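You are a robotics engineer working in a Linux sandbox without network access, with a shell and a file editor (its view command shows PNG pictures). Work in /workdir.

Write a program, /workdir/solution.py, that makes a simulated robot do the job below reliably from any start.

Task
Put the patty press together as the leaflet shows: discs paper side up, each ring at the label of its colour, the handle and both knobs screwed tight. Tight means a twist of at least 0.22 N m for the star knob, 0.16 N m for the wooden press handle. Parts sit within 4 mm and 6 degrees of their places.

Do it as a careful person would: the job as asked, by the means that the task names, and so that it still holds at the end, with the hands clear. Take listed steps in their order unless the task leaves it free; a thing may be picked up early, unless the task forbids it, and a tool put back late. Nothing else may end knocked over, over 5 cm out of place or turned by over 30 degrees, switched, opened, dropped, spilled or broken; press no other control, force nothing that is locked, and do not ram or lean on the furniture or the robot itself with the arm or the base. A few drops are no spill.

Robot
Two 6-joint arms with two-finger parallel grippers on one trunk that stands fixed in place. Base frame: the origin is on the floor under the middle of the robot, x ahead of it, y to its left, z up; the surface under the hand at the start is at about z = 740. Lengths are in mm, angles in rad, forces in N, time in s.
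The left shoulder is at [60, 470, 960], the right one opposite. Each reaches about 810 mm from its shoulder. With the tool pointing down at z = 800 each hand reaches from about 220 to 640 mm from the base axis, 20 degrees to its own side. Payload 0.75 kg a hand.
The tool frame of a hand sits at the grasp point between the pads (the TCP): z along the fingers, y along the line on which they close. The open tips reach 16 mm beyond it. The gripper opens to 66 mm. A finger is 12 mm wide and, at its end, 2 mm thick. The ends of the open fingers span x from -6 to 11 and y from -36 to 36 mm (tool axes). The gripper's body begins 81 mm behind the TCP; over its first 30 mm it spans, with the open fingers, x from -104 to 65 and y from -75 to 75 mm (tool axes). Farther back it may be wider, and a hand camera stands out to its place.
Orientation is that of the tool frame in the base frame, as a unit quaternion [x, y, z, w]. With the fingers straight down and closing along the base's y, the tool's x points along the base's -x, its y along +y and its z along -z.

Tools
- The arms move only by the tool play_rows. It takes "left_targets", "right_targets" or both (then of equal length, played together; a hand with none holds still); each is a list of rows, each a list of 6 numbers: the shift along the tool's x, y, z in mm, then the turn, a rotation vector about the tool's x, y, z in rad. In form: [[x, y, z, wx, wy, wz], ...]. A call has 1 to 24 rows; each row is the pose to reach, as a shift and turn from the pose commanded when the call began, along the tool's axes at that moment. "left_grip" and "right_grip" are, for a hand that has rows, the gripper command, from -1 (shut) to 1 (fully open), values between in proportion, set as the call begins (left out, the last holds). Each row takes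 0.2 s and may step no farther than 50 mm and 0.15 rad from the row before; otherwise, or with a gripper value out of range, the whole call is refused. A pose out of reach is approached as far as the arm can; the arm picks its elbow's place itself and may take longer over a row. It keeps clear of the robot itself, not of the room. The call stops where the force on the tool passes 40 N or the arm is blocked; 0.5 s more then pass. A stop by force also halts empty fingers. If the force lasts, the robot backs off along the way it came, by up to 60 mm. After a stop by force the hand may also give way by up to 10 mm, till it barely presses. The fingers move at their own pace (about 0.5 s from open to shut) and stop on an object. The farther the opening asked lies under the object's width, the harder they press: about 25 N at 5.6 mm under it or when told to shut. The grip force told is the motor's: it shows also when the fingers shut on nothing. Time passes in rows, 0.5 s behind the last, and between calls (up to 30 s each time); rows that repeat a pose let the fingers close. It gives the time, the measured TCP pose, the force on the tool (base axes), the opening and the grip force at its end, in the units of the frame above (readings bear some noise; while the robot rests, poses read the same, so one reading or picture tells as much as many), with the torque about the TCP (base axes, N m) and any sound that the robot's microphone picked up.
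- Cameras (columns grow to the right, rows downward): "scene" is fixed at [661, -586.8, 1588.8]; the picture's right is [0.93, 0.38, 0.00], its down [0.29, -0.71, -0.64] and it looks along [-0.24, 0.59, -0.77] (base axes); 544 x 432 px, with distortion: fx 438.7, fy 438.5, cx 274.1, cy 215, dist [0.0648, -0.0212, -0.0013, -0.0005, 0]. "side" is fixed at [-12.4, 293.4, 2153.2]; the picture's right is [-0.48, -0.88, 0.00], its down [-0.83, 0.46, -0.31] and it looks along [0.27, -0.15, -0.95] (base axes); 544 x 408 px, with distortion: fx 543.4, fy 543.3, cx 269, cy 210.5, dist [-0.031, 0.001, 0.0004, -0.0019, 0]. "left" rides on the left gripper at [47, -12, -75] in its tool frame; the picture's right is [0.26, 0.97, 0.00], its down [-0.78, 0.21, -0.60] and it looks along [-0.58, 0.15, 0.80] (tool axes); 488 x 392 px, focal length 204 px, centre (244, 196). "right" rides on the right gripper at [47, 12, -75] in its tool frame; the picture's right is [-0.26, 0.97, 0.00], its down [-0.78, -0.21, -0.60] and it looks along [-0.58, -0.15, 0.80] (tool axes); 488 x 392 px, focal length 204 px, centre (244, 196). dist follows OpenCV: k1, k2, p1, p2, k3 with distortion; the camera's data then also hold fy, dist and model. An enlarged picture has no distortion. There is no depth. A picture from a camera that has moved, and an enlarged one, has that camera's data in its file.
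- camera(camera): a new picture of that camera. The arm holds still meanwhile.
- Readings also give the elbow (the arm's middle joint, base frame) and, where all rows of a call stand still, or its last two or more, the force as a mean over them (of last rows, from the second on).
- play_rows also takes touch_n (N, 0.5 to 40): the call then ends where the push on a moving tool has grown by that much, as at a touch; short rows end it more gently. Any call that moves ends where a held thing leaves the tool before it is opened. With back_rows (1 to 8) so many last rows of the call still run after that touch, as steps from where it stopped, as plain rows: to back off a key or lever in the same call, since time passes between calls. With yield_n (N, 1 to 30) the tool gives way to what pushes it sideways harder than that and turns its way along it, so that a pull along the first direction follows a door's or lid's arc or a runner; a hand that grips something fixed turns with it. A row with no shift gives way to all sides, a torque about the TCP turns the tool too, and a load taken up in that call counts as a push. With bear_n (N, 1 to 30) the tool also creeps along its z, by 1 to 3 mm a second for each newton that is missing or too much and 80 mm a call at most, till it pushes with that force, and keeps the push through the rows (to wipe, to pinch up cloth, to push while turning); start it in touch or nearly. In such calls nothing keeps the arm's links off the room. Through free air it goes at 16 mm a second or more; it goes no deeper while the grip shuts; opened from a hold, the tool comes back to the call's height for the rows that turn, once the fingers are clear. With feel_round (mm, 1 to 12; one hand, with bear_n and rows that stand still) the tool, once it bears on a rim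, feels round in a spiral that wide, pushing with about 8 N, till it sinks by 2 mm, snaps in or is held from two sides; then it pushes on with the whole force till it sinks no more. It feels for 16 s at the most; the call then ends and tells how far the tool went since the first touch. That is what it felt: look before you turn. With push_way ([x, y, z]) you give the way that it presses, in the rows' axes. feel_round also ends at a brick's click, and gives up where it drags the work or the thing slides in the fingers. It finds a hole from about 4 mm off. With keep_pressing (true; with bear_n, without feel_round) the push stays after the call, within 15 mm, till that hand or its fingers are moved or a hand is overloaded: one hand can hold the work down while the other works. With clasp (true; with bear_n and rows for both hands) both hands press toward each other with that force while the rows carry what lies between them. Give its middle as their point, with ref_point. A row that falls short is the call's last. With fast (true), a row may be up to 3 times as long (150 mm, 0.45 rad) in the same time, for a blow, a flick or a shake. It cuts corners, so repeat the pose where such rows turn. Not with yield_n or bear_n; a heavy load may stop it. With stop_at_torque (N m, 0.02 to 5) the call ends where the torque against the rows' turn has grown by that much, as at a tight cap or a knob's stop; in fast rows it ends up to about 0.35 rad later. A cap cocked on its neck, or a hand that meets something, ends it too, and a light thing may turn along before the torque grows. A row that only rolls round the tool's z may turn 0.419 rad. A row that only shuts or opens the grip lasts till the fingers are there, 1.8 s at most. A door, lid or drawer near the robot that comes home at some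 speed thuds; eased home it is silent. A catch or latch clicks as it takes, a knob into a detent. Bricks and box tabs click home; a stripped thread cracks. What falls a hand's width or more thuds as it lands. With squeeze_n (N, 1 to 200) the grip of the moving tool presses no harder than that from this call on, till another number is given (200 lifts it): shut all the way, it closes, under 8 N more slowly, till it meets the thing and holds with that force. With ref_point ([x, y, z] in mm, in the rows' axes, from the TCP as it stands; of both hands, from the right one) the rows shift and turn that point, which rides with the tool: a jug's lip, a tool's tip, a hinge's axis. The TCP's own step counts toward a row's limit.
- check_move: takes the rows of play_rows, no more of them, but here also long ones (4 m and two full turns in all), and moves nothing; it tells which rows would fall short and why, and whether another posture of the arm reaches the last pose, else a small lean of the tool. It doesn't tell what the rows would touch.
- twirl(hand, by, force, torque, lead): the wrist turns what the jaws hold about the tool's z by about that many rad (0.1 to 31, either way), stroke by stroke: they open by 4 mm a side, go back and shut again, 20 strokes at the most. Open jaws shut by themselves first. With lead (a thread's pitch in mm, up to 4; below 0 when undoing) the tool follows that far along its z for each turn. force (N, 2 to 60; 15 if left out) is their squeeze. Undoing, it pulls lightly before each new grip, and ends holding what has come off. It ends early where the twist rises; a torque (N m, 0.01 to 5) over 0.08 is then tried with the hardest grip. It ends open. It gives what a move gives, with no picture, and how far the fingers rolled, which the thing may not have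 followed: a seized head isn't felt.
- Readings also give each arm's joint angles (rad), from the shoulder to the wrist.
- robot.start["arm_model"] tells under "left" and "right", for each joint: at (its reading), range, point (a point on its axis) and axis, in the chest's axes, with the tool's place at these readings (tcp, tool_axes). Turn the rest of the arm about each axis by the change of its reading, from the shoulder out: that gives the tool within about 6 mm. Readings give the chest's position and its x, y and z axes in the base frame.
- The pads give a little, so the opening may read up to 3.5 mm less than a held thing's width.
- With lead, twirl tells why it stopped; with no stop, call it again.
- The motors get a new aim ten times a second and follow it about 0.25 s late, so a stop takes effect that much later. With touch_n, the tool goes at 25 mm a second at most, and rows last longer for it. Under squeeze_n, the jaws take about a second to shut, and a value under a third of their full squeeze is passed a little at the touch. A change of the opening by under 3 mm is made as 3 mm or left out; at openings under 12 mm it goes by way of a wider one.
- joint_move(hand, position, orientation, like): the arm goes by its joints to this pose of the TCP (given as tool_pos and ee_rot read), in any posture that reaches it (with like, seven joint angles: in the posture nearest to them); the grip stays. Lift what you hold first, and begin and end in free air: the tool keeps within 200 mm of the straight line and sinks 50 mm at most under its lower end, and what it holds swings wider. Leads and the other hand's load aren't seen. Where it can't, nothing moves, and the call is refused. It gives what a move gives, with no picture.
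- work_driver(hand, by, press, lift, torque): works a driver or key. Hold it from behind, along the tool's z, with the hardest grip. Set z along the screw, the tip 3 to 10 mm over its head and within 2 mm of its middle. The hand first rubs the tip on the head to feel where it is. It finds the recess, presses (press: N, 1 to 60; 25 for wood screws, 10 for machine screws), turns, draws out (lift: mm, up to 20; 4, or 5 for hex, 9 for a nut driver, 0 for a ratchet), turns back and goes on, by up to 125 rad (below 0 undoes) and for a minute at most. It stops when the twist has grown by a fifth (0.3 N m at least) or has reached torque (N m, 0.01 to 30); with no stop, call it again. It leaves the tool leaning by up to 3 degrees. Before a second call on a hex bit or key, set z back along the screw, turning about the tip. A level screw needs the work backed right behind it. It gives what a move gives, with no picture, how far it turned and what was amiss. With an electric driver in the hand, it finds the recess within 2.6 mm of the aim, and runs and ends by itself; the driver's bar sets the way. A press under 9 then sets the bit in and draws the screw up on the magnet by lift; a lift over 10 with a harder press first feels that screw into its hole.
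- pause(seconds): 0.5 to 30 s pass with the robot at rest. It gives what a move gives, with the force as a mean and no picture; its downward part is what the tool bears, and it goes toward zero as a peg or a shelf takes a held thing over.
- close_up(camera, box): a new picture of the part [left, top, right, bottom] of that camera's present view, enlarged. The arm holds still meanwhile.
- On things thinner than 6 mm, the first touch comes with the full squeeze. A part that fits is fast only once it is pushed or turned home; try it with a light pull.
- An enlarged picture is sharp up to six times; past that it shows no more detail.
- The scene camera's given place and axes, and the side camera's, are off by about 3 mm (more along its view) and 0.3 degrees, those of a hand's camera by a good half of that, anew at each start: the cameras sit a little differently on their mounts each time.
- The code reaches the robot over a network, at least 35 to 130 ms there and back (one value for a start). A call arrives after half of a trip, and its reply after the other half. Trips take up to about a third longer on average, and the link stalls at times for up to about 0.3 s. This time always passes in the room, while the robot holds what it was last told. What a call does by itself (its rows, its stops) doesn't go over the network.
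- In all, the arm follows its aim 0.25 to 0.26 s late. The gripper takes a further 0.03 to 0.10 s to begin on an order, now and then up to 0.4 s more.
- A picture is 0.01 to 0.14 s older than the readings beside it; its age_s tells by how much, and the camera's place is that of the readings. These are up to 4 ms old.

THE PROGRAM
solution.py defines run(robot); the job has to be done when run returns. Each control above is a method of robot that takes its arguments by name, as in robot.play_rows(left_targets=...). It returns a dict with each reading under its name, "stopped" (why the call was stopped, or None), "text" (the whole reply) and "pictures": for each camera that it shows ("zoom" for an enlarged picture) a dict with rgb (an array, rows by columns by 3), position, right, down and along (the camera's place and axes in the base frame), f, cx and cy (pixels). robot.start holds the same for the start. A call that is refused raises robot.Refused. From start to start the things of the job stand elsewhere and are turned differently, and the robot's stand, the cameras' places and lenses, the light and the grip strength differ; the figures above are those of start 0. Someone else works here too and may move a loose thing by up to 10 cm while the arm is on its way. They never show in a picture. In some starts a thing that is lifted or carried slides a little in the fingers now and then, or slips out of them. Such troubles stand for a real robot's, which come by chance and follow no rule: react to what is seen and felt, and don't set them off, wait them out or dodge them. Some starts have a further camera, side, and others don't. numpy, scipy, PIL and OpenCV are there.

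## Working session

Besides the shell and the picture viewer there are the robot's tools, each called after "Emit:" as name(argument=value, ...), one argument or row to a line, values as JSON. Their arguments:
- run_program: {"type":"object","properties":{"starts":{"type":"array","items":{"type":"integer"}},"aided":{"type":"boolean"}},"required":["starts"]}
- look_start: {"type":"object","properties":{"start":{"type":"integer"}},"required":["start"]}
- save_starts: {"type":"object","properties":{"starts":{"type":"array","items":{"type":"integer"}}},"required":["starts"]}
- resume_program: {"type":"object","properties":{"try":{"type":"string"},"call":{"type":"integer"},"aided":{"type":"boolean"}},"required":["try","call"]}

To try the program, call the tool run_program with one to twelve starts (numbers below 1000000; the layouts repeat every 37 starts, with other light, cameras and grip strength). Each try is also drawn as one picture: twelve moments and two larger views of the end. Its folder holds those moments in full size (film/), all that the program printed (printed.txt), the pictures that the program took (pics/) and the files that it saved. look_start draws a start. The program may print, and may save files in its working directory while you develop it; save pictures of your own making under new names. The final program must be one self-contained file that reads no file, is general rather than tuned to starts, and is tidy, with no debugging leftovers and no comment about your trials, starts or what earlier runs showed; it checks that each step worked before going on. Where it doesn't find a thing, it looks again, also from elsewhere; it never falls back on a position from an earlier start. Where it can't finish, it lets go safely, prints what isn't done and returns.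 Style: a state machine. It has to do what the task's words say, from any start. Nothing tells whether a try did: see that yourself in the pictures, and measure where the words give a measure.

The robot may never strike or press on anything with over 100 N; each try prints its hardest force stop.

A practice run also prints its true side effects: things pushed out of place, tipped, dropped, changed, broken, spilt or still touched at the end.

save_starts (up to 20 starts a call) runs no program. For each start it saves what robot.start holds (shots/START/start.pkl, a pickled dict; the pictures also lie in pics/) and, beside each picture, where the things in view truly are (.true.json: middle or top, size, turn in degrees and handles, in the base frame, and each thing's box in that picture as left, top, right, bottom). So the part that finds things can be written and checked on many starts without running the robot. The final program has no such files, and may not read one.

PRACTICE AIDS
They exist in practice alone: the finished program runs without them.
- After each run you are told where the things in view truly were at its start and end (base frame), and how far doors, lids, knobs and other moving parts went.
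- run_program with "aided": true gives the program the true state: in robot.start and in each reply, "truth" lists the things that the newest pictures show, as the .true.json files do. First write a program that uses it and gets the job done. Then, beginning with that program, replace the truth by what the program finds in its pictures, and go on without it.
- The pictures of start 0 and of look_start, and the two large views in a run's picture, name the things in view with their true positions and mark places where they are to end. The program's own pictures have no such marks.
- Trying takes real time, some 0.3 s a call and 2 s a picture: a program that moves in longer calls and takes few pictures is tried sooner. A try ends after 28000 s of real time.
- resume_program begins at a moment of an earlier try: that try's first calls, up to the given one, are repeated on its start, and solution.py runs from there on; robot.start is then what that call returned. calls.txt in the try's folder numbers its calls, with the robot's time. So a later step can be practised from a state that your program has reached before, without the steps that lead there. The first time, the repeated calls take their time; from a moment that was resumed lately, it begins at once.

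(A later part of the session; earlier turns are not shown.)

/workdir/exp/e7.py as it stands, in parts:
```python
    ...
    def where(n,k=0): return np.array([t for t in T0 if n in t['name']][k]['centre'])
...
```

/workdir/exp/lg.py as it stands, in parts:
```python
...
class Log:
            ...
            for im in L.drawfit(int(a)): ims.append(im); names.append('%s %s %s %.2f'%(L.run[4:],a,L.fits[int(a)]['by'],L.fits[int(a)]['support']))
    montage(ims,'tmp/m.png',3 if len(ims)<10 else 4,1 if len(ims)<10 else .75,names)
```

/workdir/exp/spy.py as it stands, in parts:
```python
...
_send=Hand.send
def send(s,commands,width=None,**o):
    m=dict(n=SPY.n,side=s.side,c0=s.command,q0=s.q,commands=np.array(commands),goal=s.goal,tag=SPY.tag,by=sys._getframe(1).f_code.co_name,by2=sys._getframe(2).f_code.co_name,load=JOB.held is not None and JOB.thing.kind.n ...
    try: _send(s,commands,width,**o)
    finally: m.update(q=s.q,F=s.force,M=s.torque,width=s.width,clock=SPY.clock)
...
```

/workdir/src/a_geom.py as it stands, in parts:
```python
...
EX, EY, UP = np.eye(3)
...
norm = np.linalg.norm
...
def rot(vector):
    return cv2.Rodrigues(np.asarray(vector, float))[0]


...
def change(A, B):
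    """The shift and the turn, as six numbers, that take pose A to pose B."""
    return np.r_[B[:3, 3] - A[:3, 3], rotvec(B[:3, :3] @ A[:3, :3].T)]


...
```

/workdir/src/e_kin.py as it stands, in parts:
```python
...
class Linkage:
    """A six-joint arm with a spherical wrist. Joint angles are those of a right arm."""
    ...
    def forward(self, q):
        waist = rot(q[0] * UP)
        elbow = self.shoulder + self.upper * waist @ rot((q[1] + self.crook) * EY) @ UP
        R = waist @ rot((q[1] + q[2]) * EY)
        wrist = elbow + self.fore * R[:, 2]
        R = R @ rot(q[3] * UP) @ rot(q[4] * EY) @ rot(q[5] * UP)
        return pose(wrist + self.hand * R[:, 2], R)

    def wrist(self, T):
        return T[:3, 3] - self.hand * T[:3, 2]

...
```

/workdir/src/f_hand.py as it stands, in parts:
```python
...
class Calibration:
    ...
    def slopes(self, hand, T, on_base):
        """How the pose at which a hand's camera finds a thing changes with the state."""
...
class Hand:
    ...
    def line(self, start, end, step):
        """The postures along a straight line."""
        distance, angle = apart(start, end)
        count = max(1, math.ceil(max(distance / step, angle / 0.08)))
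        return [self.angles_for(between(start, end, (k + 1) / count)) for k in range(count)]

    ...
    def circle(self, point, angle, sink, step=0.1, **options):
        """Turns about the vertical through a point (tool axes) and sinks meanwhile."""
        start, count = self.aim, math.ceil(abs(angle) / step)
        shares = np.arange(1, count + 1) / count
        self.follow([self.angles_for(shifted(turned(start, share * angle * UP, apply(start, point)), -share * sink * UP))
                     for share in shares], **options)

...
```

Emit:
run_program(
  starts=[1,7,9],
  aided=true,
)

```text
start 1: the program ran to its end; ended at 169 s after 124 calls; force stops 0; side effects: press disc2 is still touched; press disc2 does not stay where it was left; picture: runs/016_start1/film.png
truly, at the start (base frame, mm): patty press base middle [433.0, -48.0, 797.0], turned -89.0 degrees; lifter disc middle [304.0, 190.0, 744.0], turned -111.0 degrees; red mould ring middle [603.0, 313.0, 753.0], turned -167.0 degrees; press follower middle [635.0, 199.0, 758.0], turned 55.0 degrees; lifter disc middle [295.0, 278.0, 744.0], turned -64.0 degrees; yellow mould ring middle [428.0, 179.0, 753.0], turned -92.0 degrees; press follower middle [471.0, 264.0, 758.0], turned -177.0 degrees; lifter disc middle [314.0, 358.0, 744.0], turned -96.0 degrees; green mould ring middle [390.0, 297.0, 753.0], turned -85.0 degrees; press follower middle [504.0, 187.0, 758.0], turned 179.0 degrees; press bar middle [290.0, -50.0, 752.0], turned -90.0 degrees; stop sleeve middle [399.0, -288.0, 763.0], turned -157.0 degrees; press spring middle [661.0, -403.0, 755.0], turned -9.0 degrees; stop sleeve middle [457.0, -285.0, 763.0], turned -16.0 degrees; press spring middle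 [344.0, -95.0, 755.0], turned -146.0 degrees; star knob middle [321.0, -296.0, 752.0], turned -75.0 degrees
truly, at the end (base frame, mm): patty press base middle [433.0, -48.0, 797.0], turned -89.0 degrees; lifter disc middle [439.0, 30.0, 758.0], turned 158.0 degrees; red mould ring middle [603.0, 313.0, 753.0], turned -167.0 degrees; lifter disc middle [295.0, 278.0, 744.0], turned -64.0 degrees; yellow mould ring middle [428.0, 179.0, 753.0], turned -92.0 degrees; press follower middle [471.0, 264.0, 758.0], turned -177.0 degrees; lifter disc middle [441.0, -44.0, 768.0], turned 129.0 degrees; green mould ring middle [390.0, 297.0, 753.0], turned -85.0 degrees; press follower middle [504.0, 187.0, 758.0], turned 179.0 degrees; press bar middle [290.0, -50.0, 752.0], turned -90.0 degrees; stop sleeve middle [399.0, -288.0, 763.0], turned -157.0 degrees; press spring middle [661.0, -403.0, 755.0], turned -9.0 degrees; stop sleeve middle [457.0, -285.0, 763.0], turned -16.0 degrees; press spring middle [344.0, -95.0, 755.0], turned -146.0 degrees; star knob middle [321.0, -296.0, 752.0], turned -75.0 degrees; star knob middle [278.0, -380.0, 752.0], turned -92.0 degrees
insert (disc at the yellow label): the disc has shifted in the fingers
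Not done: disc at the yellow label
calls 124 cpu 25 done 1

start 7: the program ran to its end; ended at 158 s after 131 calls; force stops 0; side effects: press disc1 is still touched; picture: runs/016_start7/film.png
truly, at the start (base frame, mm): patty press base middle [445.0, -11.0, 797.0], turned -90.0 degrees; lifter disc middle [373.0, 199.0, 744.0], turned 79.0 degrees; red mould ring middle [531.0, 353.0, 753.0], turned -113.0 degrees; press follower middle [538.0, 237.0, 758.0], turned -81.0 degrees; lifter disc middle [322.0, 296.0, 744.0], turned -169.0 degrees; yellow mould ring middle [451.0, 221.0, 753.0], turned -100.0 degrees; press follower middle [679.0, 302.0, 758.0], turned 154.0 degrees; lifter disc middle [365.0, 381.0, 744.0], turned 117.0 degrees; green mould ring middle [445.0, 322.0, 753.0], turned -87.0 degrees; press follower middle [708.0, 397.0, 758.0], turned 140.0 degrees; press bar middle [300.0, 32.0, 752.0], turned -94.0 degrees; stop sleeve middle [559.0, 57.0, 763.0], turned -105.0 degrees; press spring middle [421.0, -332.0, 755.0], turned -106.0 degrees; stop sleeve middle [291.0, -319.0, 763.0], turned -177.0 degrees; press spring middle [542.0, -393.0, 755.0], turned 163.0 degrees; star knob middle [365.0, -265.0, 752.0], turned -77.0 degrees
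truly, at the end (base frame, mm): patty press base middle [445.0, -11.0, 797.0], turned -90.0 degrees; lifter disc middle [454.0, 67.0, 758.0], turned 107.0 degrees; red mould ring middle [531.0, 353.0, 753.0], turned -113.0 degrees; press follower middle [538.0, 237.0, 758.0], turned -81.0 degrees; lifter disc middle [450.0, -11.0, 769.0], turned 117.0 degrees; yellow mould ring middle [451.0, 221.0, 753.0], turned -100.0 degrees; press follower middle [679.0, 302.0, 758.0], turned 154.0 degrees; lifter disc middle [365.0, 381.0, 744.0], turned 117.0 degrees; green mould ring middle [445.0, 322.0, 753.0], turned -87.0 degrees; press follower middle [708.0, 397.0, 758.0], turned 140.0 degrees; press bar middle [300.0, 32.0, 752.0], turned -94.0 degrees; stop sleeve middle [559.0, 57.0, 763.0], turned -105.0 degrees; press spring middle [421.0, -332.0, 755.0], turned -106.0 degrees; stop sleeve middle [291.0, -319.0, 763.0], turned -177.0 degrees; press spring middle [542.0, -393.0, 755.0], turned 163.0 degrees; star knob middle [365.0, -265.0, 752.0], turned -77.0 degrees
insert (disc at the yellow label): the disc has shifted in the fingers
Not done: disc at the yellow label
calls 131 cpu 25 done 1

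start 9: the program ran to its end; ended at 179 s after 124 calls; force stops 0; side effects: none; picture: runs/016_start9/film.png
truly, at the start (base frame, mm): patty press base middle [516.0, -134.0, 797.0], turned -91.0 degrees; lifter disc middle [413.0, 67.0, 744.0], turned 7.0 degrees; red mould ring middle [624.0, 238.0, 753.0], turned -88.0 degrees; press follower middle [338.0, 312.0, 758.0], turned 7.0 degrees; lifter disc middle [367.0, 153.0, 744.0], turned 115.0 degrees; yellow mould ring middle [502.0, 96.0, 753.0], turned 71.0 degrees; press follower middle [616.0, 123.0, 758.0], turned 79.0 degrees; lifter disc middle [469.0, 303.0, 744.0], turned -109.0 degrees; green mould ring middle [507.0, 180.0, 753.0], turned -91.0 degrees; press follower middle [723.0, 264.0, 758.0], turned -21.0 degrees; press bar middle [379.0, -145.0, 752.0], turned 79.0 degrees; stop sleeve middle [493.0, -476.0, 763.0], turned 156.0 degrees; press spring middle [585.0, -411.0, 755.0], turned -47.0 degrees; stop sleeve middle [538.0, -383.0, 763.0], turned -93.0 degrees; press spring middle [676.0, -517.0, 755.0], turned 124.0 degrees; star knob middle [365.0, -344.0, 752.0], turned -127.0 degrees
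truly, at the end (base frame, mm): patty press base middle [516.0, -134.0, 797.0], turned -91.0 degrees; lifter disc middle [526.0, -56.0, 758.0], turned -6.0 degrees; red mould ring middle [624.0, 238.0, 753.0], turned -88.0 degrees; press follower middle [338.0, 312.0, 758.0], turned 7.0 degrees; lifter disc middle [525.0, -134.0, 758.0], turned 24.0 degrees; yellow mould ring middle [502.0, 96.0, 753.0], turned 71.0 degrees; press follower middle [616.0, 123.0, 758.0], turned 79.0 degrees; lifter disc middle [437.0, 210.0, 744.0], turned -105.0 degrees; green mould ring middle [507.0, 180.0, 753.0], turned -91.0 degrees; press follower middle [723.0, 264.0, 758.0], turned -21.0 degrees; press bar middle [379.0, -145.0, 752.0], turned 79.0 degrees; stop sleeve middle [493.0, -476.0, 763.0], turned 156.0 degrees; press spring middle [585.0, -411.0, 755.0], turned -47.0 degrees; stop sleeve middle [538.0, -383.0, 763.0], turned -93.0 degrees; press spring middle [676.0, -517.0, 755.0], turned 124.0 degrees; star knob middle [365.0, -344.0, 752.0], turned -127.0 degrees
grasp (disc at the green label): the disc isn't seen where it should be
Not done: disc at the green label
calls 124 cpu 29 done 2
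```

```bash
cd /workdir && cat > exp/mv.py <<'E'
from lg import *
np.set_printoptions(precision=1,suppress=True,linewidth=220,sign=' ')
L=Log(sys.argv[1]); a,b=map(int,sys.argv[2:4]); links={s:Linkage(L.d['start'],s) for s in('left','right')}
f=lambda v:' '.join('%6.1f'%x for x in v)
for m in L.d['moves']:
    if a<=m['n']<=b:
        k=links[m['side']]; c=m['commands']
        print(m['n'],(m['by2']+'/'+m['by'])[:12].ljust(12),len(c),'dc',f((c[-1]-m['c0'])*1e3),'|dq',f((m['q']-m['q0'])*1e3),'|c-q',f((c[-1]-m['q'])*1e3),'|dp',f(change(k.forward(m['q0']),k.forward(m['q']))[:3]))
print(m['q'])
E
grep "^\[" runs/016_start1/notes.txt | tail -n 12; tail -n 22 runs/016_start1/notes.txt | cut -c1-150; ./py exp/mv.py 016_start1 104 124
```

```text
[41] approach disc at the  t=56 cpu=19
[46] grasp disc at the  t=66 cpu=20
[58] carry disc at the  t=82 cpu=21
[62] insert disc at the  t=89 cpu=21
[83] verify disc at the  t=112 cpu=21
[85] choose disc at the  t=112 cpu=21
[85] approach disc at the  t=112 cpu=22
[90] grasp disc at the  t=126 cpu=24
[100] carry disc at the  t=140 cpu=24
[104] insert disc at the  t=149 cpu=24
[124] recover disc at the  t=168 cpu=25
[124] finish disc at the  t=168 cpu=25
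      held [ 0.1  0.2 19.6] w 48.8 err [-9.5  4.6  0.7] tilt 0
   fit50 track_base base sup 1.00 n 173 [ 0.1 -0.   0.  -0.   0.1  0. ]
      base err [-9.  4.  0.] tilt 0 | held err [-9.5  4.7  0.7] tilt 0
      trim 0.3 call 108
      lower above 4.3 [1.  0.4 4.3] lag [ 0.6  0.7 -2.8] F [-5.2  7.3  8.5]
      down miss [ 1.7 -3.7  3.6 -0.3 -0.1  0.2]
   fit51 see_held disc sup 0.97 n 144 [ 0.1  0.   0.1  0.   1.1 -0. ]
      held [ 0.2  0.2 19.7] w 48.8 err [-8.8  4.   0.4] tilt 2
   fit52 track_base base sup 0.99 n 166 [ 0.1 -0.1 -0.1  0.   0.1 -0.1]
      base err [-8.9  4.   0. ] tilt 0 | held err [-8.7  4.   0.5] tilt 2
      down miss [-0.3  1.   0.7 -0.7 -0.2 -0. ]
   fit53 see_held disc sup 0.99 n 145 [-0.   0.  -0.1 -0.1 -0.1  0. ]
      held [ 0.2  0.2 19.6] w 48.8 err [-9.6  4.3  0.4] tilt 1
   fit54 track_base base sup 0.99 n 172 [-0.2 -0.1 -0.1 -0.   0.   0. ]
      base err [-8.9  4.   0. ] tilt 0 | held err [-9.5  4.4  0.5] tilt 1
      trim 0.3 call 120
      lower above 4.5 [1.1 0.8 4.5] lag [ 0.2  0.4 -2.8] F [-11.   13.7   8.7]
      down miss [-0.3 -3.3 -0.2 -0.2 -0.  -0. ]
   fit55 see_held disc sup 0.60 n 78 [ 0.7 -0.3 -4.2 -0.8  3.4  0.3]
   TROUBLE the disc has shifted in the fingers
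[124] recover disc at the  t=168 cpu=25
[124] finish disc at the  t=168 cpu=25
104 glide/follow 9 dc    0.1   96.2   30.9    7.4 -128.3  -11.7 |dq   -0.2   96.5   31.1    8.1 -127.1   -5.9 |c-q   -1.7    0.3   14.7    2.0  -14.9   -5.5 |dp    1.4   -0.0  -62.4
107 g/trim       3 dc    0.0    0.0    0.0    0.6   -2.7    0.0 |dq   -0.2    1.8    1.6    2.1   -5.6    0.1 |c-q   -1.6   -1.5   13.1    0.6  -12.0   -5.6 |dp    0.3   -0.1   -1.3
108 glide/follow 3 dc    0.0   19.5    2.1    3.0  -21.1   -2.2 |dq    0.0   10.0   -1.9   -0.0  -13.6   -0.0 |c-q   -1.6    7.9   17.1    3.7  -19.4   -7.8 |dp    0.8   -1.0   -4.6
109 glide/follow 3 dc    0.0  -59.0  -20.1   -9.4   43.9   11.1 |dq   -0.1  -28.0   -3.6   -0.1   23.5   -0.1 |c-q   -1.5  -23.0    0.6   -5.7    0.9    3.4 |dp    0.9   -1.3   17.2
110 glide/follow 3 dc    8.3   39.7   29.3   -0.9  -26.6   -5.8 |dq    3.5    8.8   29.4   -8.0  -20.6    1.9 |c-q    3.4    7.9    0.5    1.4   -5.1   -4.3 |dp   -2.9    5.9  -14.4
113 glide/follow 4 dc   -9.0   -1.8   -4.0    7.4  -12.3   -7.0 |dq   -4.5    7.2  -21.0   12.2    1.9  -13.9 |c-q   -1.2   -1.0   17.5   -3.4  -19.3    2.6 |dp    1.8   -4.5    2.7
116 g/trim       3 dc    0.0    0.0    0.0    0.5    3.5    0.0 |dq    0.0    1.4    0.3    1.0   -2.9    2.0 |c-q   -1.2   -2.4   17.1   -3.9  -12.9    0.6 |dp    0.2   -0.1   -0.8
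117 g/trim       3 dc    0.0    0.0    0.0   -0.2    4.4    0.0 |dq    0.2   -0.3   10.7   -0.0   -2.1    4.9 |c-q   -1.4   -2.1    6.4   -4.1   -6.4   -4.3 |dp   -1.5    2.3   -3.4
118 g/trim       3 dc    0.0    0.0    0.0   -0.9   -8.2    0.0 |dq   -0.4    0.3    0.2   -1.0   -5.0   -6.8 |c-q   -1.0   -2.4    6.3   -4.0   -9.5    2.5 |dp    0.1   -0.9    0.2
119 g/trim       3 dc    0.0    0.0    0.0    2.0   -4.3    0.0 |dq   -0.1   -0.1   -0.2    4.9   -4.1    1.9 |c-q   -0.9   -2.2    6.5   -6.8   -9.8    0.6 |dp    1.0   -0.3    0.5
120 glide/follow 3 dc    0.0   14.7    0.2    4.8  -23.0    0.2 |dq    0.4    5.5   -2.3   -2.0   -9.1   -0.0 |c-q   -1.3    6.9    8.9   -0.1  -23.7    0.8 |dp    0.8   -1.1   -2.0
121 glide/follow 3 dc   -0.0  -58.9   -8.8   -9.7   43.6   11.4 |dq   -0.3  -24.6   -4.4   -7.0   25.4   12.1 |c-q   -0.9  -27.5    4.5   -2.8   -5.6    0.1 |dp   -0.4   -1.4   15.1
122 glide/follow 3 dc    9.4   34.6   34.1    0.7  -31.0   -8.9 |dq    6.3   -2.8   35.9   -3.2  -30.2   -7.0 |c-q    2.1    9.9    2.7    1.1   -6.4   -1.7 |dp    0.0    6.0   -8.6
[-0.9  0.9  1.1  0.   0.7 -0.2]
```

```bash
cd /workdir && cat > exp/t33.py <<'E'
from lg import *
import matplotlib; matplotlib.use('Agg'); import matplotlib.pyplot as plt
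fig,ax=plt.subplots(3,6,figsize=(20,11))
for run,col in (('016_start1','r'),('016_start7','g'),('016_start9','b')):
    L=Log(run); links={s:Linkage(L.d['start'],s) for s in('left','right')}; R=[]
    for m in L.d['moves']:
        k=links[m['side']]; J=k.slopes(m['q']); tau=J.T@np.r_[m['F']/1000,m['M']]; c=m['commands']
        seq=np.vstack([m['c0'],c]); d=np.diff(seq,axis=0); d=d[np.abs(d).max(1)>1e-9]
        last=d[-2:] if len(d)>=2 else np.zeros((2,6)); dirn=np.where((last>.004).all(0),1,np.where((last<-.004).all(0),-1,0))
        T=k.forward(m['q']); reach=norm((k.wrist(T)-k.shoulder)[:2])
        R.append(np.r_[(c[-1]-m['q'])*1000,tau,dirn,reach,norm((T[:3,3]-k.shoulder)[:2]),norm(T[:2,2]),m['q'],m['side']=='left'])
    R=np.array(R)
    for j in range(6):
        ax[0,j].plot(R[:,j],R[:,6+j],col+'.'); x=R[:,19] if j<3 else R[:,20]
        for s,mk in((1,'^'),(-1,'v')):
            u=R[:,12+j]==s; ax[1,j].plot(x[u],R[u,j],col+mk,mfc='none' if s<0 else col); ax[2,j].plot(x[u],R[u,6+j],col+mk,mfc='none' if s<0 else col)
    print([round(np.polyfit(R[:,j],R[:,6+j],1)[0]*1000,1) for j in range(6)])
for a in ax.ravel(): a.grid()
plt.tight_layout(); plt.savefig('tmp/m.png',dpi=75)
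E
./py exp/t33.py
```

```text
Traceback (most recent call last):
  File "/workdir/exp/t33.py", line 2, in <module>
    import matplotlib; matplotlib.use('Agg'); import matplotlib.pyplot as plt
    ^^^^^^^^^^^^^^^^^
ModuleNotFoundError: No module named 'matplotlib'
```

View /workdir/tmp/m.png

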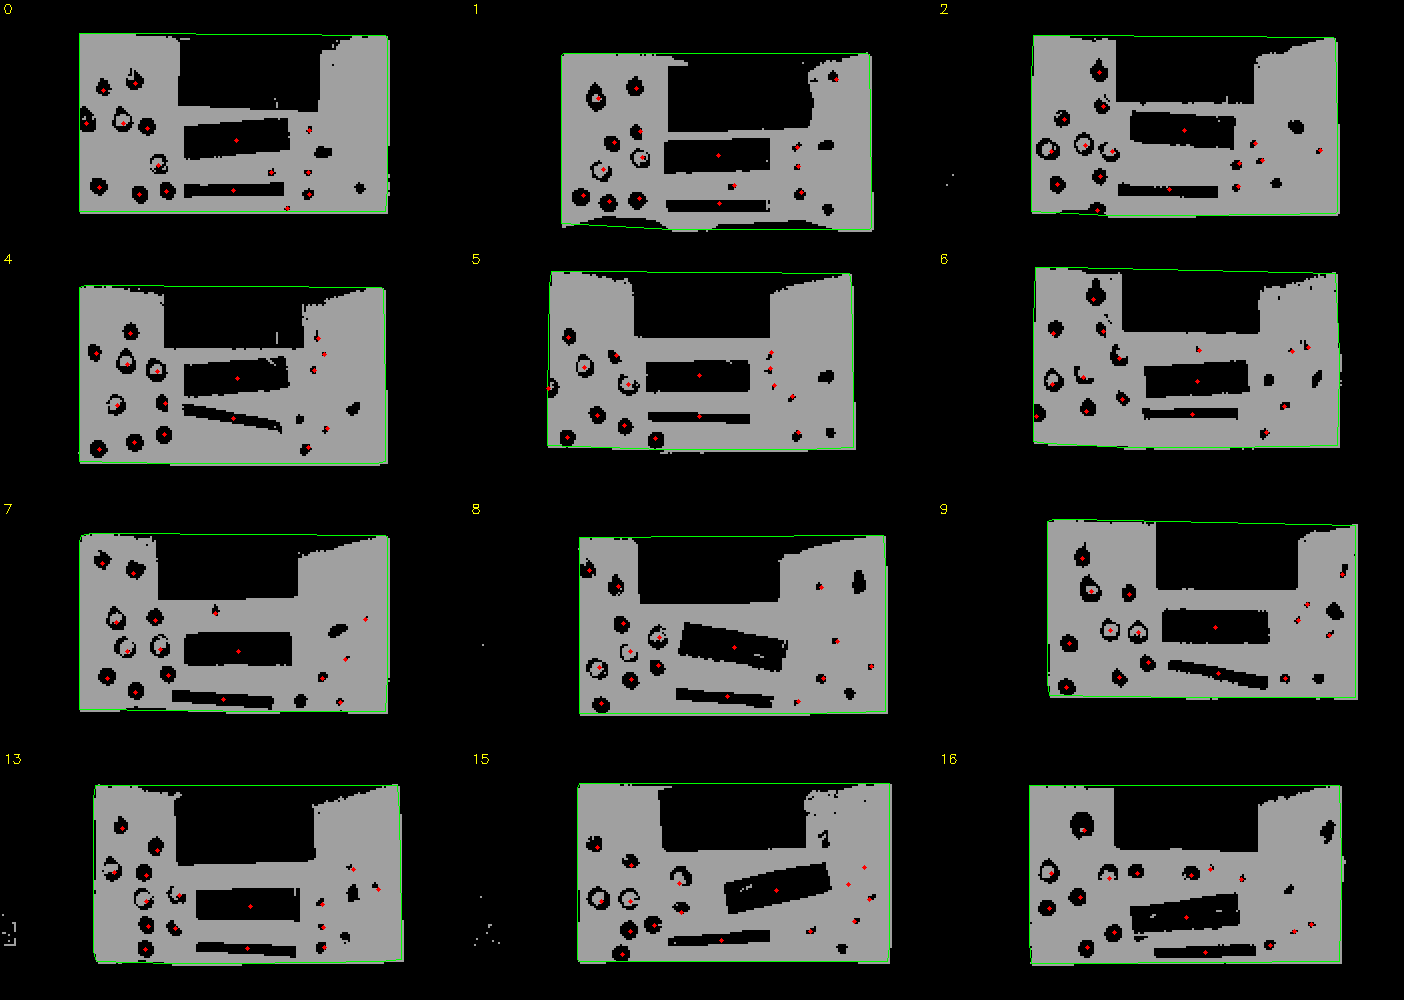

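```bash
cd /workdir && cat > exp/plot.py <<'E'
import cv2,numpy as np
COL=dict(r=(0,0,220),g=(0,150,0),b=(220,0,0),k=(0,0,0),m=(200,0,200),c=(180,180,0))
class Ax:
    def __init__(s,title=''): s.d=[]; s.title=title
    def plot(s,x,y,st='k.',**k): s.d.append((np.asarray(x,float),np.asarray(y,float),st))
    def image(s,w,h):
        im=np.full((h,w,3),255,np.uint8); X=np.concatenate([d[0] for d in s.d]+[[]]); Y=np.concatenate([d[1] for d in s.d]+[[]])
        if not len(X): return im
        lo,hi=np.array([X.min(),Y.min()]),np.array([X.max(),Y.max()]); m=(hi-lo)*.06+1e-6; lo-=m; hi+=m
        px=lambda x,y:(int(28+(x-lo[0])/(hi[0]-lo[0])*(w-32)),int(h-16-(y-lo[1])/(hi[1]-lo[1])*(h-30)))
        for a in(0,1):
            r=(hi[a]-lo[a])/5; e=10**np.floor(np.log10(r)); st=min([e,2*e,5*e,10*e],key=lambda v:abs(v-r))
            for v in np.arange(np.ceil(lo[a]/st)*st,hi[a],st):
                p,q=(px(v,lo[1]),px(v,hi[1])) if a==0 else (px(lo[0],v),px(hi[0],v)); cv2.line(im,p,q,(150,)*3 if abs(v)<1e-9 else (225,)*3)
                cv2.putText(im,'%.3g'%(v if abs(v)>1e-9 else 0),(p[0]-8,h-3) if a==0 else (0,p[1]+3),0,.33,(0,0,0),1,16)
        for x,y,st in s.d:
            P=[px(a,b) for a,b in zip(x,y)]
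            if '-' in st and P: cv2.polylines(im,[np.array(P)],False,COL[st[0]],1,16)
            for p in P: cv2.circle(im,p,3 if st[1] in 'v^' else 1,COL[st[0]],1 if st[1]=='v' else -1,16)
        cv2.putText(im,s.title,(30,11),0,.4,(0,0,0),1,16); return im
def axes(r,c): return np.array([[Ax() for _ in range(c)] for _ in range(r)])
def save(ax,w=250,h=260): cv2.imwrite('/workdir/tmp/m.png',np.vstack([np.hstack([a.image(w,h) for a in row]) for row in ax]))
E
sed -i 's/^import matplotlib.*/from plot import */; s/^fig,ax=.*/ax=axes(3,6)/; s/^for a in ax.ravel.*//; s/^plt.tight.*/save(ax)/' exp/t33.py; ./py exp/t33.py
```

```text
[np.float64(-2.4), np.float64(-90.9), np.float64(-20.1), np.float64(-4.7), np.float64(-101.8), np.float64(0.3)]
[np.float64(-5.6), np.float64(-78.4), np.float64(-27.6), np.float64(-3.8), np.float64(-113.0), np.float64(0.4)]
[np.float64(12.6), np.float64(-71.3), np.float64(-28.8), np.float64(-7.1), np.float64(-108.6), np.float64(-0.5)]
```

View /workdir/tmp/m.png

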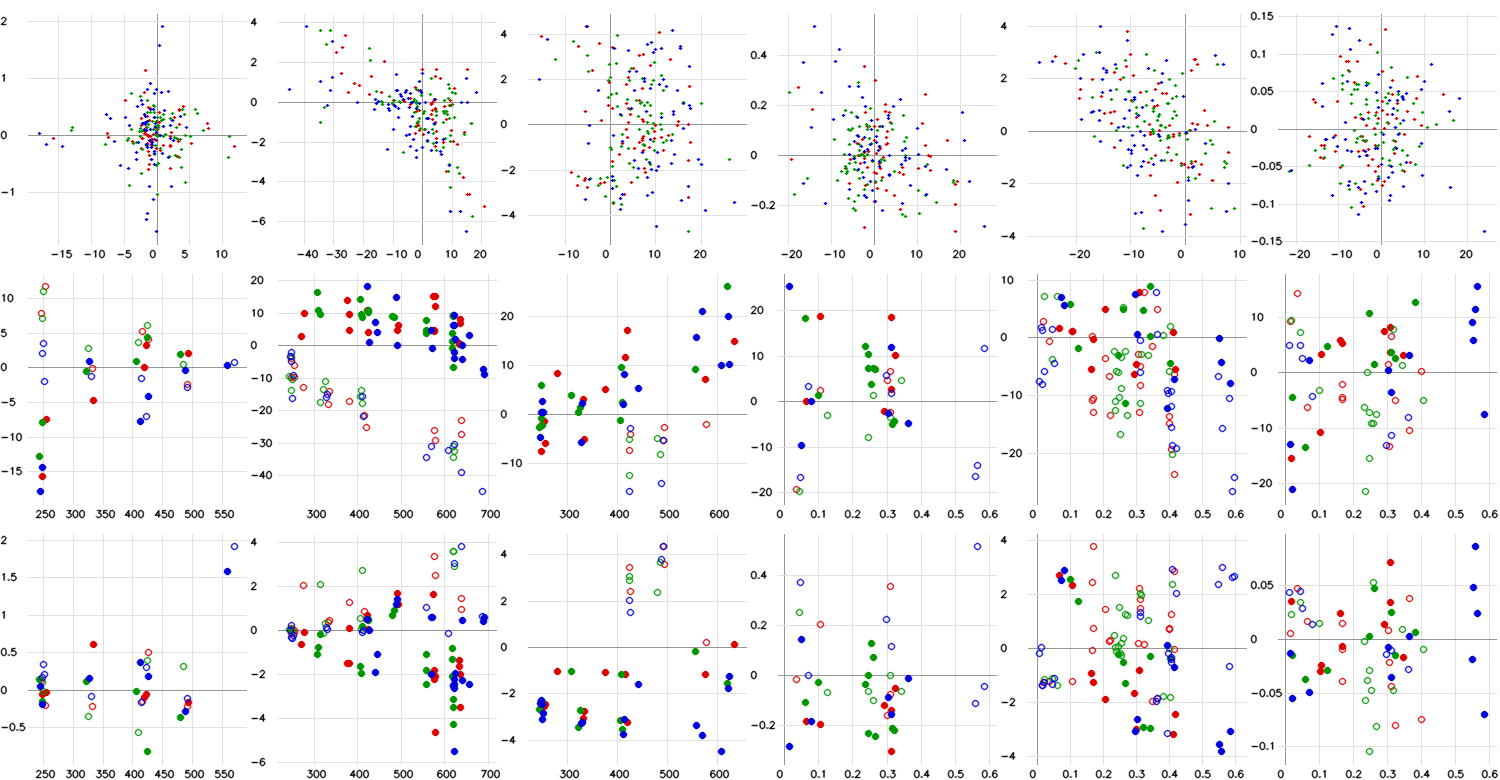

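```bash
cd /workdir && cat > exp/t34.py <<'E'
from lg import *
from plot import *
ax=axes(6,3)
for i,(run,side) in enumerate((('016_start1','left'),('016_start7','left'),('016_start9','right'))):
    L=Log(run); k=Linkage(L.d['start'],side); M=[m for m in L.d['moves'] if m['side']==side]
    E=np.array([(m['commands'][-1]-m['q'])*1000 for m in M]); n=np.array([m['n'] for m in M]); long=np.array([len(m['commands'])>6 for m in M])
    for j in range(6): ax[j,i].plot(n,E[:,j],'k-'); ax[j,i].plot(n[long],E[long,j],'r^'); ax[j,i].title='j%d %s'%(j+1,run)
save(ax,500,170)
E
./py exp/t34.py; ./py exp/mv.py 016_start1 0 62 | cut -c1-175 | head -50
```

```text
0 sweep_to/fol 15 dc -922.4 -515.8  821.6    0.2 -337.1 -914.6 |dq -930.3 -511.7  829.1   14.6 -340.0 -923.9 |c-q    7.9   -4.0   -7.4  -14.4    2.8    9.3 |dp   -5.1 -314.1  
1 sweep_to/fol 19 dc  949.3 -654.6  690.2   -0.2  -70.0  946.4 |dq  965.1 -644.9  692.4  -17.0  -70.6  962.0 |c-q  -15.8   -9.7   -2.2   16.8    0.6  -15.6 |dp  -21.6  354.9  
2 sweep_to/fol 19 dc  914.6  479.7 -264.8 -218.4 -455.8  752.4 |dq  919.3  465.0 -265.0 -230.5 -440.0  758.0 |c-q    3.2   10.7   -7.2   -2.3  -12.9    3.7 |dp   52.9  308.8  
8 sweep_to/fol 9 dc  -76.3  440.4 -699.8  218.4  585.1 -641.8 |dq  -70.6  446.3 -701.8  216.1  570.5 -631.9 |c-q   -2.4    4.7   -5.2   -0.0    1.7   -6.2 |dp   43.9   53.2   
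14 sweep_to/fol 7 dc -314.9 -147.9  218.3   41.9  140.5   57.5 |dq -322.6 -121.7  201.4   44.1  148.5   43.8 |c-q    5.3  -21.5   11.6   -2.2   -6.4    7.5 |dp   21.8 -154.5  
19 sweep_to/fol 7 dc -311.2 -234.1  366.1   22.6  -77.3   33.8 |dq -305.9 -237.5  374.6   26.2  -82.1   38.1 |c-q   -0.0  -18.1    3.1   -5.8   -1.5    3.2 |dp  -40.5 -128.1  
22 sweep_to/fol 7 dc -215.4 -536.8  379.5  -71.5 -220.0 -215.9 |dq -227.3 -545.1  384.0  -58.0 -220.9 -226.9 |c-q   11.8   -9.8   -1.4  -19.3   -0.6   14.3 |dp  -71.4  -82.1  
23 sweep_to/fol 19 dc -915.0  479.3 -264.5  217.8 -455.9 -752.9 |dq -934.8  465.5 -262.6  232.0 -450.4 -775.0 |c-q    4.0    4.1   -4.1    2.7   -4.9    6.6 |dp   51.0 -314.6 
31 sweep_to/fol 9 dc   98.2  433.2 -706.1 -308.5  587.4  640.8 |dq  100.1  431.1 -707.6 -308.3  581.4  644.0 |c-q    2.1    6.1   -2.6    2.5    1.0    3.3 |dp   40.6  -55.5  
33 sweep_to/fol 7 dc  314.3 -145.0  220.9  -35.7  133.3  -71.8 |dq  316.4 -113.7  201.1  -37.9  139.0  -70.0 |c-q   -0.0  -25.2   17.2    4.6   -4.6    1.5 |dp   24.8  149.8  
38 sweep_to/fol 7 dc  311.5 -234.5  368.0  -22.5  -75.5  -31.0 |dq  316.3 -245.7  390.3  -29.7  -85.1  -19.1 |c-q   -4.8  -14.0   -5.0   11.8    5.0  -10.5 |dp  -39.7  130.0  
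40 sweep_to/fol 7 dc  216.7 -536.5  378.9   71.3 -220.1  216.6 |dq  219.3 -544.4  379.7   64.3 -216.2  217.0 |c-q   -7.4   -6.1   -5.8   18.8    1.1  -10.8 |dp  -70.1   79.5  
41 travel/follo 4 dc   -5.0   -2.1    2.7   -0.3   -0.4   -8.3 |dq   -0.8   -5.6    6.9   -1.8   -3.6   -2.0 |c-q    7.6   -6.4   -5.6  -17.8    2.5    8.0 |dp   -1.3   -0.5  
42 approach/gri 5 dc    0.0    0.0    0.0    0.0    0.0    0.0 |dq    0.2   -2.0    2.8    0.2   -0.8    0.0 |c-q   -7.6   -4.1   -8.6   18.6    1.8  -10.9 |dp   -0.6    0.0  
43 travel/follo 26 dc -929.4  831.7 -275.1   44.0 -272.9   94.9 |dq -940.5  813.5 -288.9   56.3 -264.5   85.0 |c-q    3.5   14.1    5.2    6.3   -6.6   -0.9 |dp  -14.9 -291.4 
46 glide/follow 8 dc   -0.9  124.7   11.0    4.5 -134.4  -11.9 |dq    4.8  134.1   -1.4    4.8 -127.5   -3.1 |c-q   -2.3    4.7   17.6    6.1  -13.5   -9.7 |dp    4.8   -0.8  
48 g/trim       3 dc    0.0    0.0    0.0   -9.5   10.9    0.0 |dq    0.2    0.4    8.0   -1.8   -3.5   -8.9 |c-q   -2.4    4.3    9.6   -1.7    0.9   -0.8 |dp   -1.9    1.9  
49 g/trim       3 dc    0.0    0.0    0.0   -8.6   -0.4    0.0 |dq   -0.2    0.0    2.4   -8.3    1.6    1.9 |c-q   -2.2    4.3    7.2   -2.1   -1.0   -2.7 |dp   -1.9   -0.0  
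50 g/trim       3 dc    0.0    0.0    0.0   -1.4   -6.4    0.0 |dq    0.1    0.1    0.2   -3.6   -1.9    5.2 |c-q   -2.3    4.2    7.0    0.2   -5.6   -7.9 |dp   -0.2   -0.6  
51 g/trim       3 dc    0.0    0.0    0.0    1.6   -5.4    0.0 |dq   -0.4    0.0    0.0    1.5   -2.0   -4.2 |c-q   -1.9    4.2    7.0    0.3   -9.0   -3.7 |dp    0.3   -0.2  
52 g/trim       3 dc    0.0    0.0    0.0    1.2   -3.8    0.0 |dq   -0.7    0.8   -0.2    0.1   -8.1    0.1 |c-q   -1.2    3.4    7.1    1.4   -4.7   -3.8 |dp    0.8   -1.3  
53 g/trim       3 dc    0.0    0.0    0.0    2.8    2.6    0.0 |dq   -0.7    0.1    0.1    1.7    0.1    5.9 |c-q   -0.5    3.3    7.0    2.5   -2.2   -9.7 |dp   -0.1    0.1  
54 glide/follow 3 dc    0.0   25.7   -8.1    0.6  -35.0   -1.1 |dq    0.2   19.5   -0.8    0.3  -33.6  -10.8 |c-q   -0.7    9.5   -0.3    2.8   -3.5    0.1 |dp    2.2   -2.1  
55 grasp/grip   5 dc    0.0    0.0    0.0    0.0    0.0    0.0 |dq    0.2    2.2   -5.2    0.0    1.9    0.0 |c-q   -0.8    7.3    5.0    2.8   -5.4    0.1 |dp    0.9   -1.0  
56 glide/follow 4 dc   -0.0  -97.8   -1.3   -4.6   82.0   10.2 |dq    0.4  -73.3    3.3   -1.8   71.7    9.1 |c-q   -1.3  -17.3    0.4   -0.0    4.9    1.2 |dp   -1.5    1.0  
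58 travel/follo 27 dc  -85.9  384.6 -905.8  213.9  286.8 1457.9 |dq  -87.5  362.7 -912.7  211.0  291.5 1463.9 |c-q    0.3    4.6    7.3    2.9    0.2   -4.7 |dp  119.2 -155.1 
62 glide/follow 9 dc   10.9   74.0   73.2   11.6 -156.0  -32.6 |dq    8.1   74.3   67.8    8.8 -142.9  -32.9 |c-q    3.1    4.3   12.7    5.6  -12.9   -4.4 |dp    3.0    3.9  
[-0.9  0.9  1.1  0.   0.7 -0.2]
```

View /workdir/tmp/m.png

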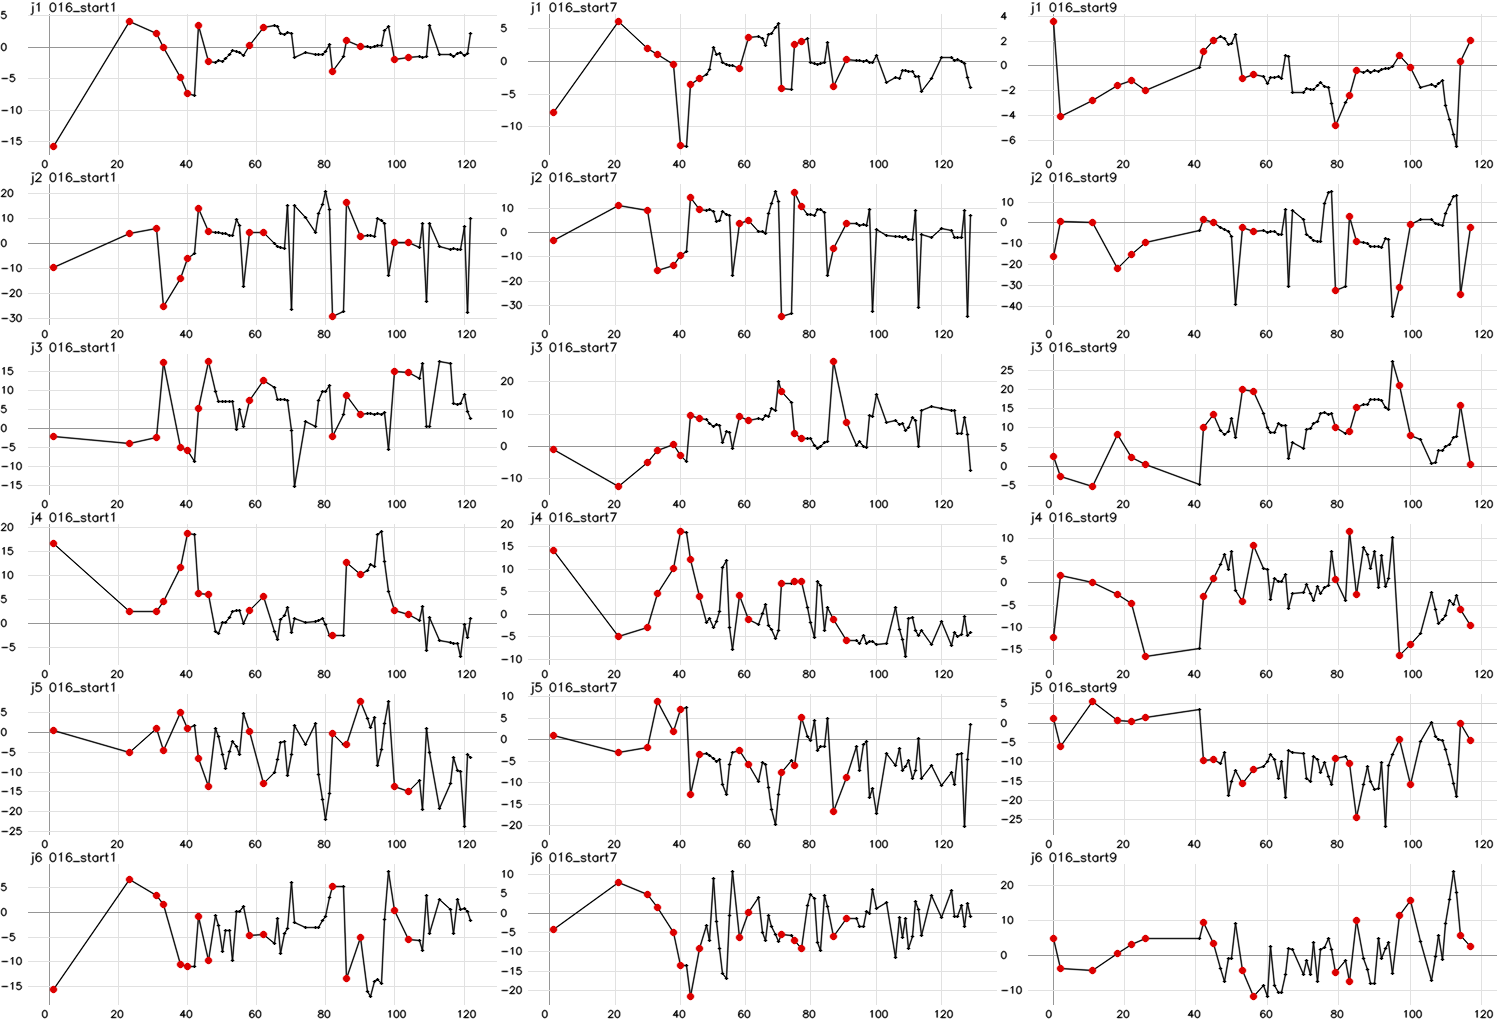

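```bash
cd /workdir && cat > exp/iksim.py <<'E'
from lg import *
import itertools
def fk(k,q):
    c,s=np.cos(q),np.sin(q); Rz=lambda c,s:np.array([[c,-s,0],[s,c,0],[0,0,1.]]); Ry=lambda a:np.array([[math.cos(a),0,math.sin(a)],[0,1,0],[-math.sin(a),0,math.cos(a)]])
    W=Rz(c[0],s[0]); e=k.shoulder+k.upper*W@Ry(q[1]+k.crook)[:,2]; R3=W@Ry(q[1]+q[2]); w=e+k.fore*R3[:,2]; R4=R3@Rz(c[3],s[3]); R5=R4@Ry(q[4]); R=R5@Rz(c[5],s[5]); p=w+k.hand*R[:,2]
    A=np.array([UP,W[:,1],W[:,1],R3[:,2],R4[:,1],R[:,2]]); O=np.array([k.shoulder,k.shoulder,e,w,w,w]); D=p-O
    Jp=np.array([A[:,1]*D[:,2]-A[:,2]*D[:,1],A[:,2]*D[:,0]-A[:,0]*D[:,2],A[:,0]*D[:,1]-A[:,1]*D[:,0]])/1000
    return p/1000,R,np.vstack([Jp,A.T]),e,w
def logR(R): return cv2.Rodrigues(R)[0][:,0]
def data(run,side):
    L=Log(run); k=Linkage(L.d['start'],side); M=[m for m in L.d['moves'] if m['side']==side]
    for m in M: m['poses']=[fk(k,q)[:2] for q in np.vstack([m['c0'],m['commands']])]
    return k,M
def simulate(k,M,lam,w,tp,tr,sub=2,iters=30):
    a=M[0]['c0'].copy(); W=np.array([1,1,1,w,w,w]); out=[]; st=fk(k,a)
    for m in M:
        path=[]
        for (p0,R0),(p1,R1) in zip(m['poses'],m['poses'][1:]):
            d=logR(R1@R0.T)
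            for i in range(sub):
                s=(i+1)/sub; p=p0+s*(p1-p0); R=rot(s*d)@R0
                for it in range(iters):
                    e=np.r_[p-st[0],logR(R@st[1].T)]
                    if norm(e[:3])<tp and norm(e[3:])<tr: break
                    J=st[2]*W[:,None]; a=a+J.T@np.linalg.solve(J@J.T+lam*lam*np.eye(6),e*W); st=fk(k,a)
                path.append(a)
        out.append(np.array(path))
    return out
def friction(M,paths,band):
    E=[]
    for m,P in zip(M,paths):
        q=m['q0']
        for a in P: q=np.clip(q,a-band,a+band)
        E.append(q-m['q'])
    return np.array(E)*1000
if __name__=='__main__':
    D=[data('016_start1','left'),data('016_start9','right')]; band=np.array([2.5,10,8,3,5,3])/1000
    def score(*p,**kw):
        E=np.vstack([friction(M,simulate(k,M,*p,**kw),band) for k,M in D]); return np.sqrt((E**2).mean(0))
    print('exact',score(1e-4,1,1e-5,1e-5))
    res=[]
    for p in itertools.product((.02,.05,.1),(.15,.3,.6),(.001,.002,.004),(.01,.02,.04)):
        s=score(*p); res.append((s[[0,3,5]].sum(),p,s))
    for r in sorted(res,key=lambda r:r[0])[:10]: print(r[1],r[2])
E
time ./py exp/iksim.py
```

```text
exact [2.71 8.91 7.14 6.29 7.95 6.15]
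(0.02, 0.6, 0.004, 0.02) [2.86 9.05 7.34 6.33 7.61 6.1 ]
(0.02, 0.3, 0.004, 0.02) [2.89 9.05 7.36 6.33 7.62 6.08]
(0.02, 0.6, 0.004, 0.01) [2.86 8.99 7.33 6.33 7.64 6.11]
(0.02, 0.3, 0.004, 0.01) [2.89 8.99 7.35 6.33 7.64 6.1 ]
(0.02, 0.6, 0.002, 0.02) [2.87 9.02 7.29 6.34 8.04 6.25]
(0.02, 0.6, 0.001, 0.02) [2.87 9.02 7.29 6.34 8.03 6.25]
(0.02, 0.15, 0.004, 0.01) [2.97 8.99 7.44 6.36 7.66 6.12]
(0.02, 0.6, 0.002, 0.01) [2.87 9.02 7.29 6.34 8.   6.26]
(0.02, 0.6, 0.001, 0.01) [2.87 9.02 7.28 6.34 7.99 6.26]
(0.02, 0.3, 0.002, 0.02) [2.89 9.02 7.31 6.34 8.05 6.24]
real	0m10.255s
user	0m10.362s
sys	0m0.076s
```

```bash
cd /workdir && tail -n 12 runs/016_start7/notes.txt | cut -c1-150; tail -n 12 runs/016_start9/notes.txt | cut -c1-150; ./py exp/lg.py 016_start1 53 55 016_start7 $(grep -o "fit[0-9]* see_held" runs/016_start7/notes.txt | tail -n 2 | tr -dc '0-9\n') 016_start9 $(grep -o "fit[0-9]*" runs/016_start9/notes.txt | tail -n 2 | tr -dc '0-9\n')
```

```text
      down miss [-0.9 -1.2 -1.7 -0.4 -0.  -0.1]
   fit53 see_held disc sup 0.99 n 142 [ 0.  0.  0. -0.  0. -0.]
      held [ 7.9  0.  16.2] w 49.0 err [-0.1  0.1  0.8] tilt 1
   fit54 track_base base sup 0.99 n 177 [-0.3  0.2  0.1 -0.   0.1 -0. ]
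      base err [ 1.2 -2.2  0. ] tilt 0 | held err [ 0.3 -0.   0.7] tilt 0
      trim 0.1 call 127
      lower above 4.6 [2.3 0.8 4.6] lag [-2.  -1.2 -3. ] F [-10.6  12.6  11. ]
      down miss [ 3.7 -1.2 -0.5 -0.4  0.   0.1]
   fit55 see_held disc sup 0.33 n 49 [ 1.6 -0.1  1.2  0.2  0.8 -0.1]
   TROUBLE the disc has shifted in the fingers
[131] recover disc at the  t=158 cpu=25
[131] finish disc at the  t=158 cpu=25
   fit50 locate disc sup 0.97 n 180 [ 0.2  0.8  0.7 -0.2 -0.4  0.2]
      at [ 520.7 -131.7  754.6] [-0.7  0.2  0.6] err [-4.3  2.3  1.1] tilt 0
[117] choose disc at the  t=158 cpu=26
   plan left 0 -0.0 -0.0 [464.7 300.4 746.1] [346.  44. 740.]
[117] approach disc at the  t=158 cpu=27
   fit51 track_base base sup 0.00 n 0 [0. 0. 0. 0. 0. 0.]
[122] grasp disc at the  t=174 cpu=29
      down miss [-0.4 -0.6  1.8  0.7 -0.3  0.5]
   fit52 locate disc sup 0.19 n 33 [-1.2  1.2 -0.8 -0.1  0.3  0.2]
   TROUBLE the disc isn't seen where it should be
[124] recover disc at the  t=179 cpu=29
[124] finish disc at the  t=179 cpu=29
```

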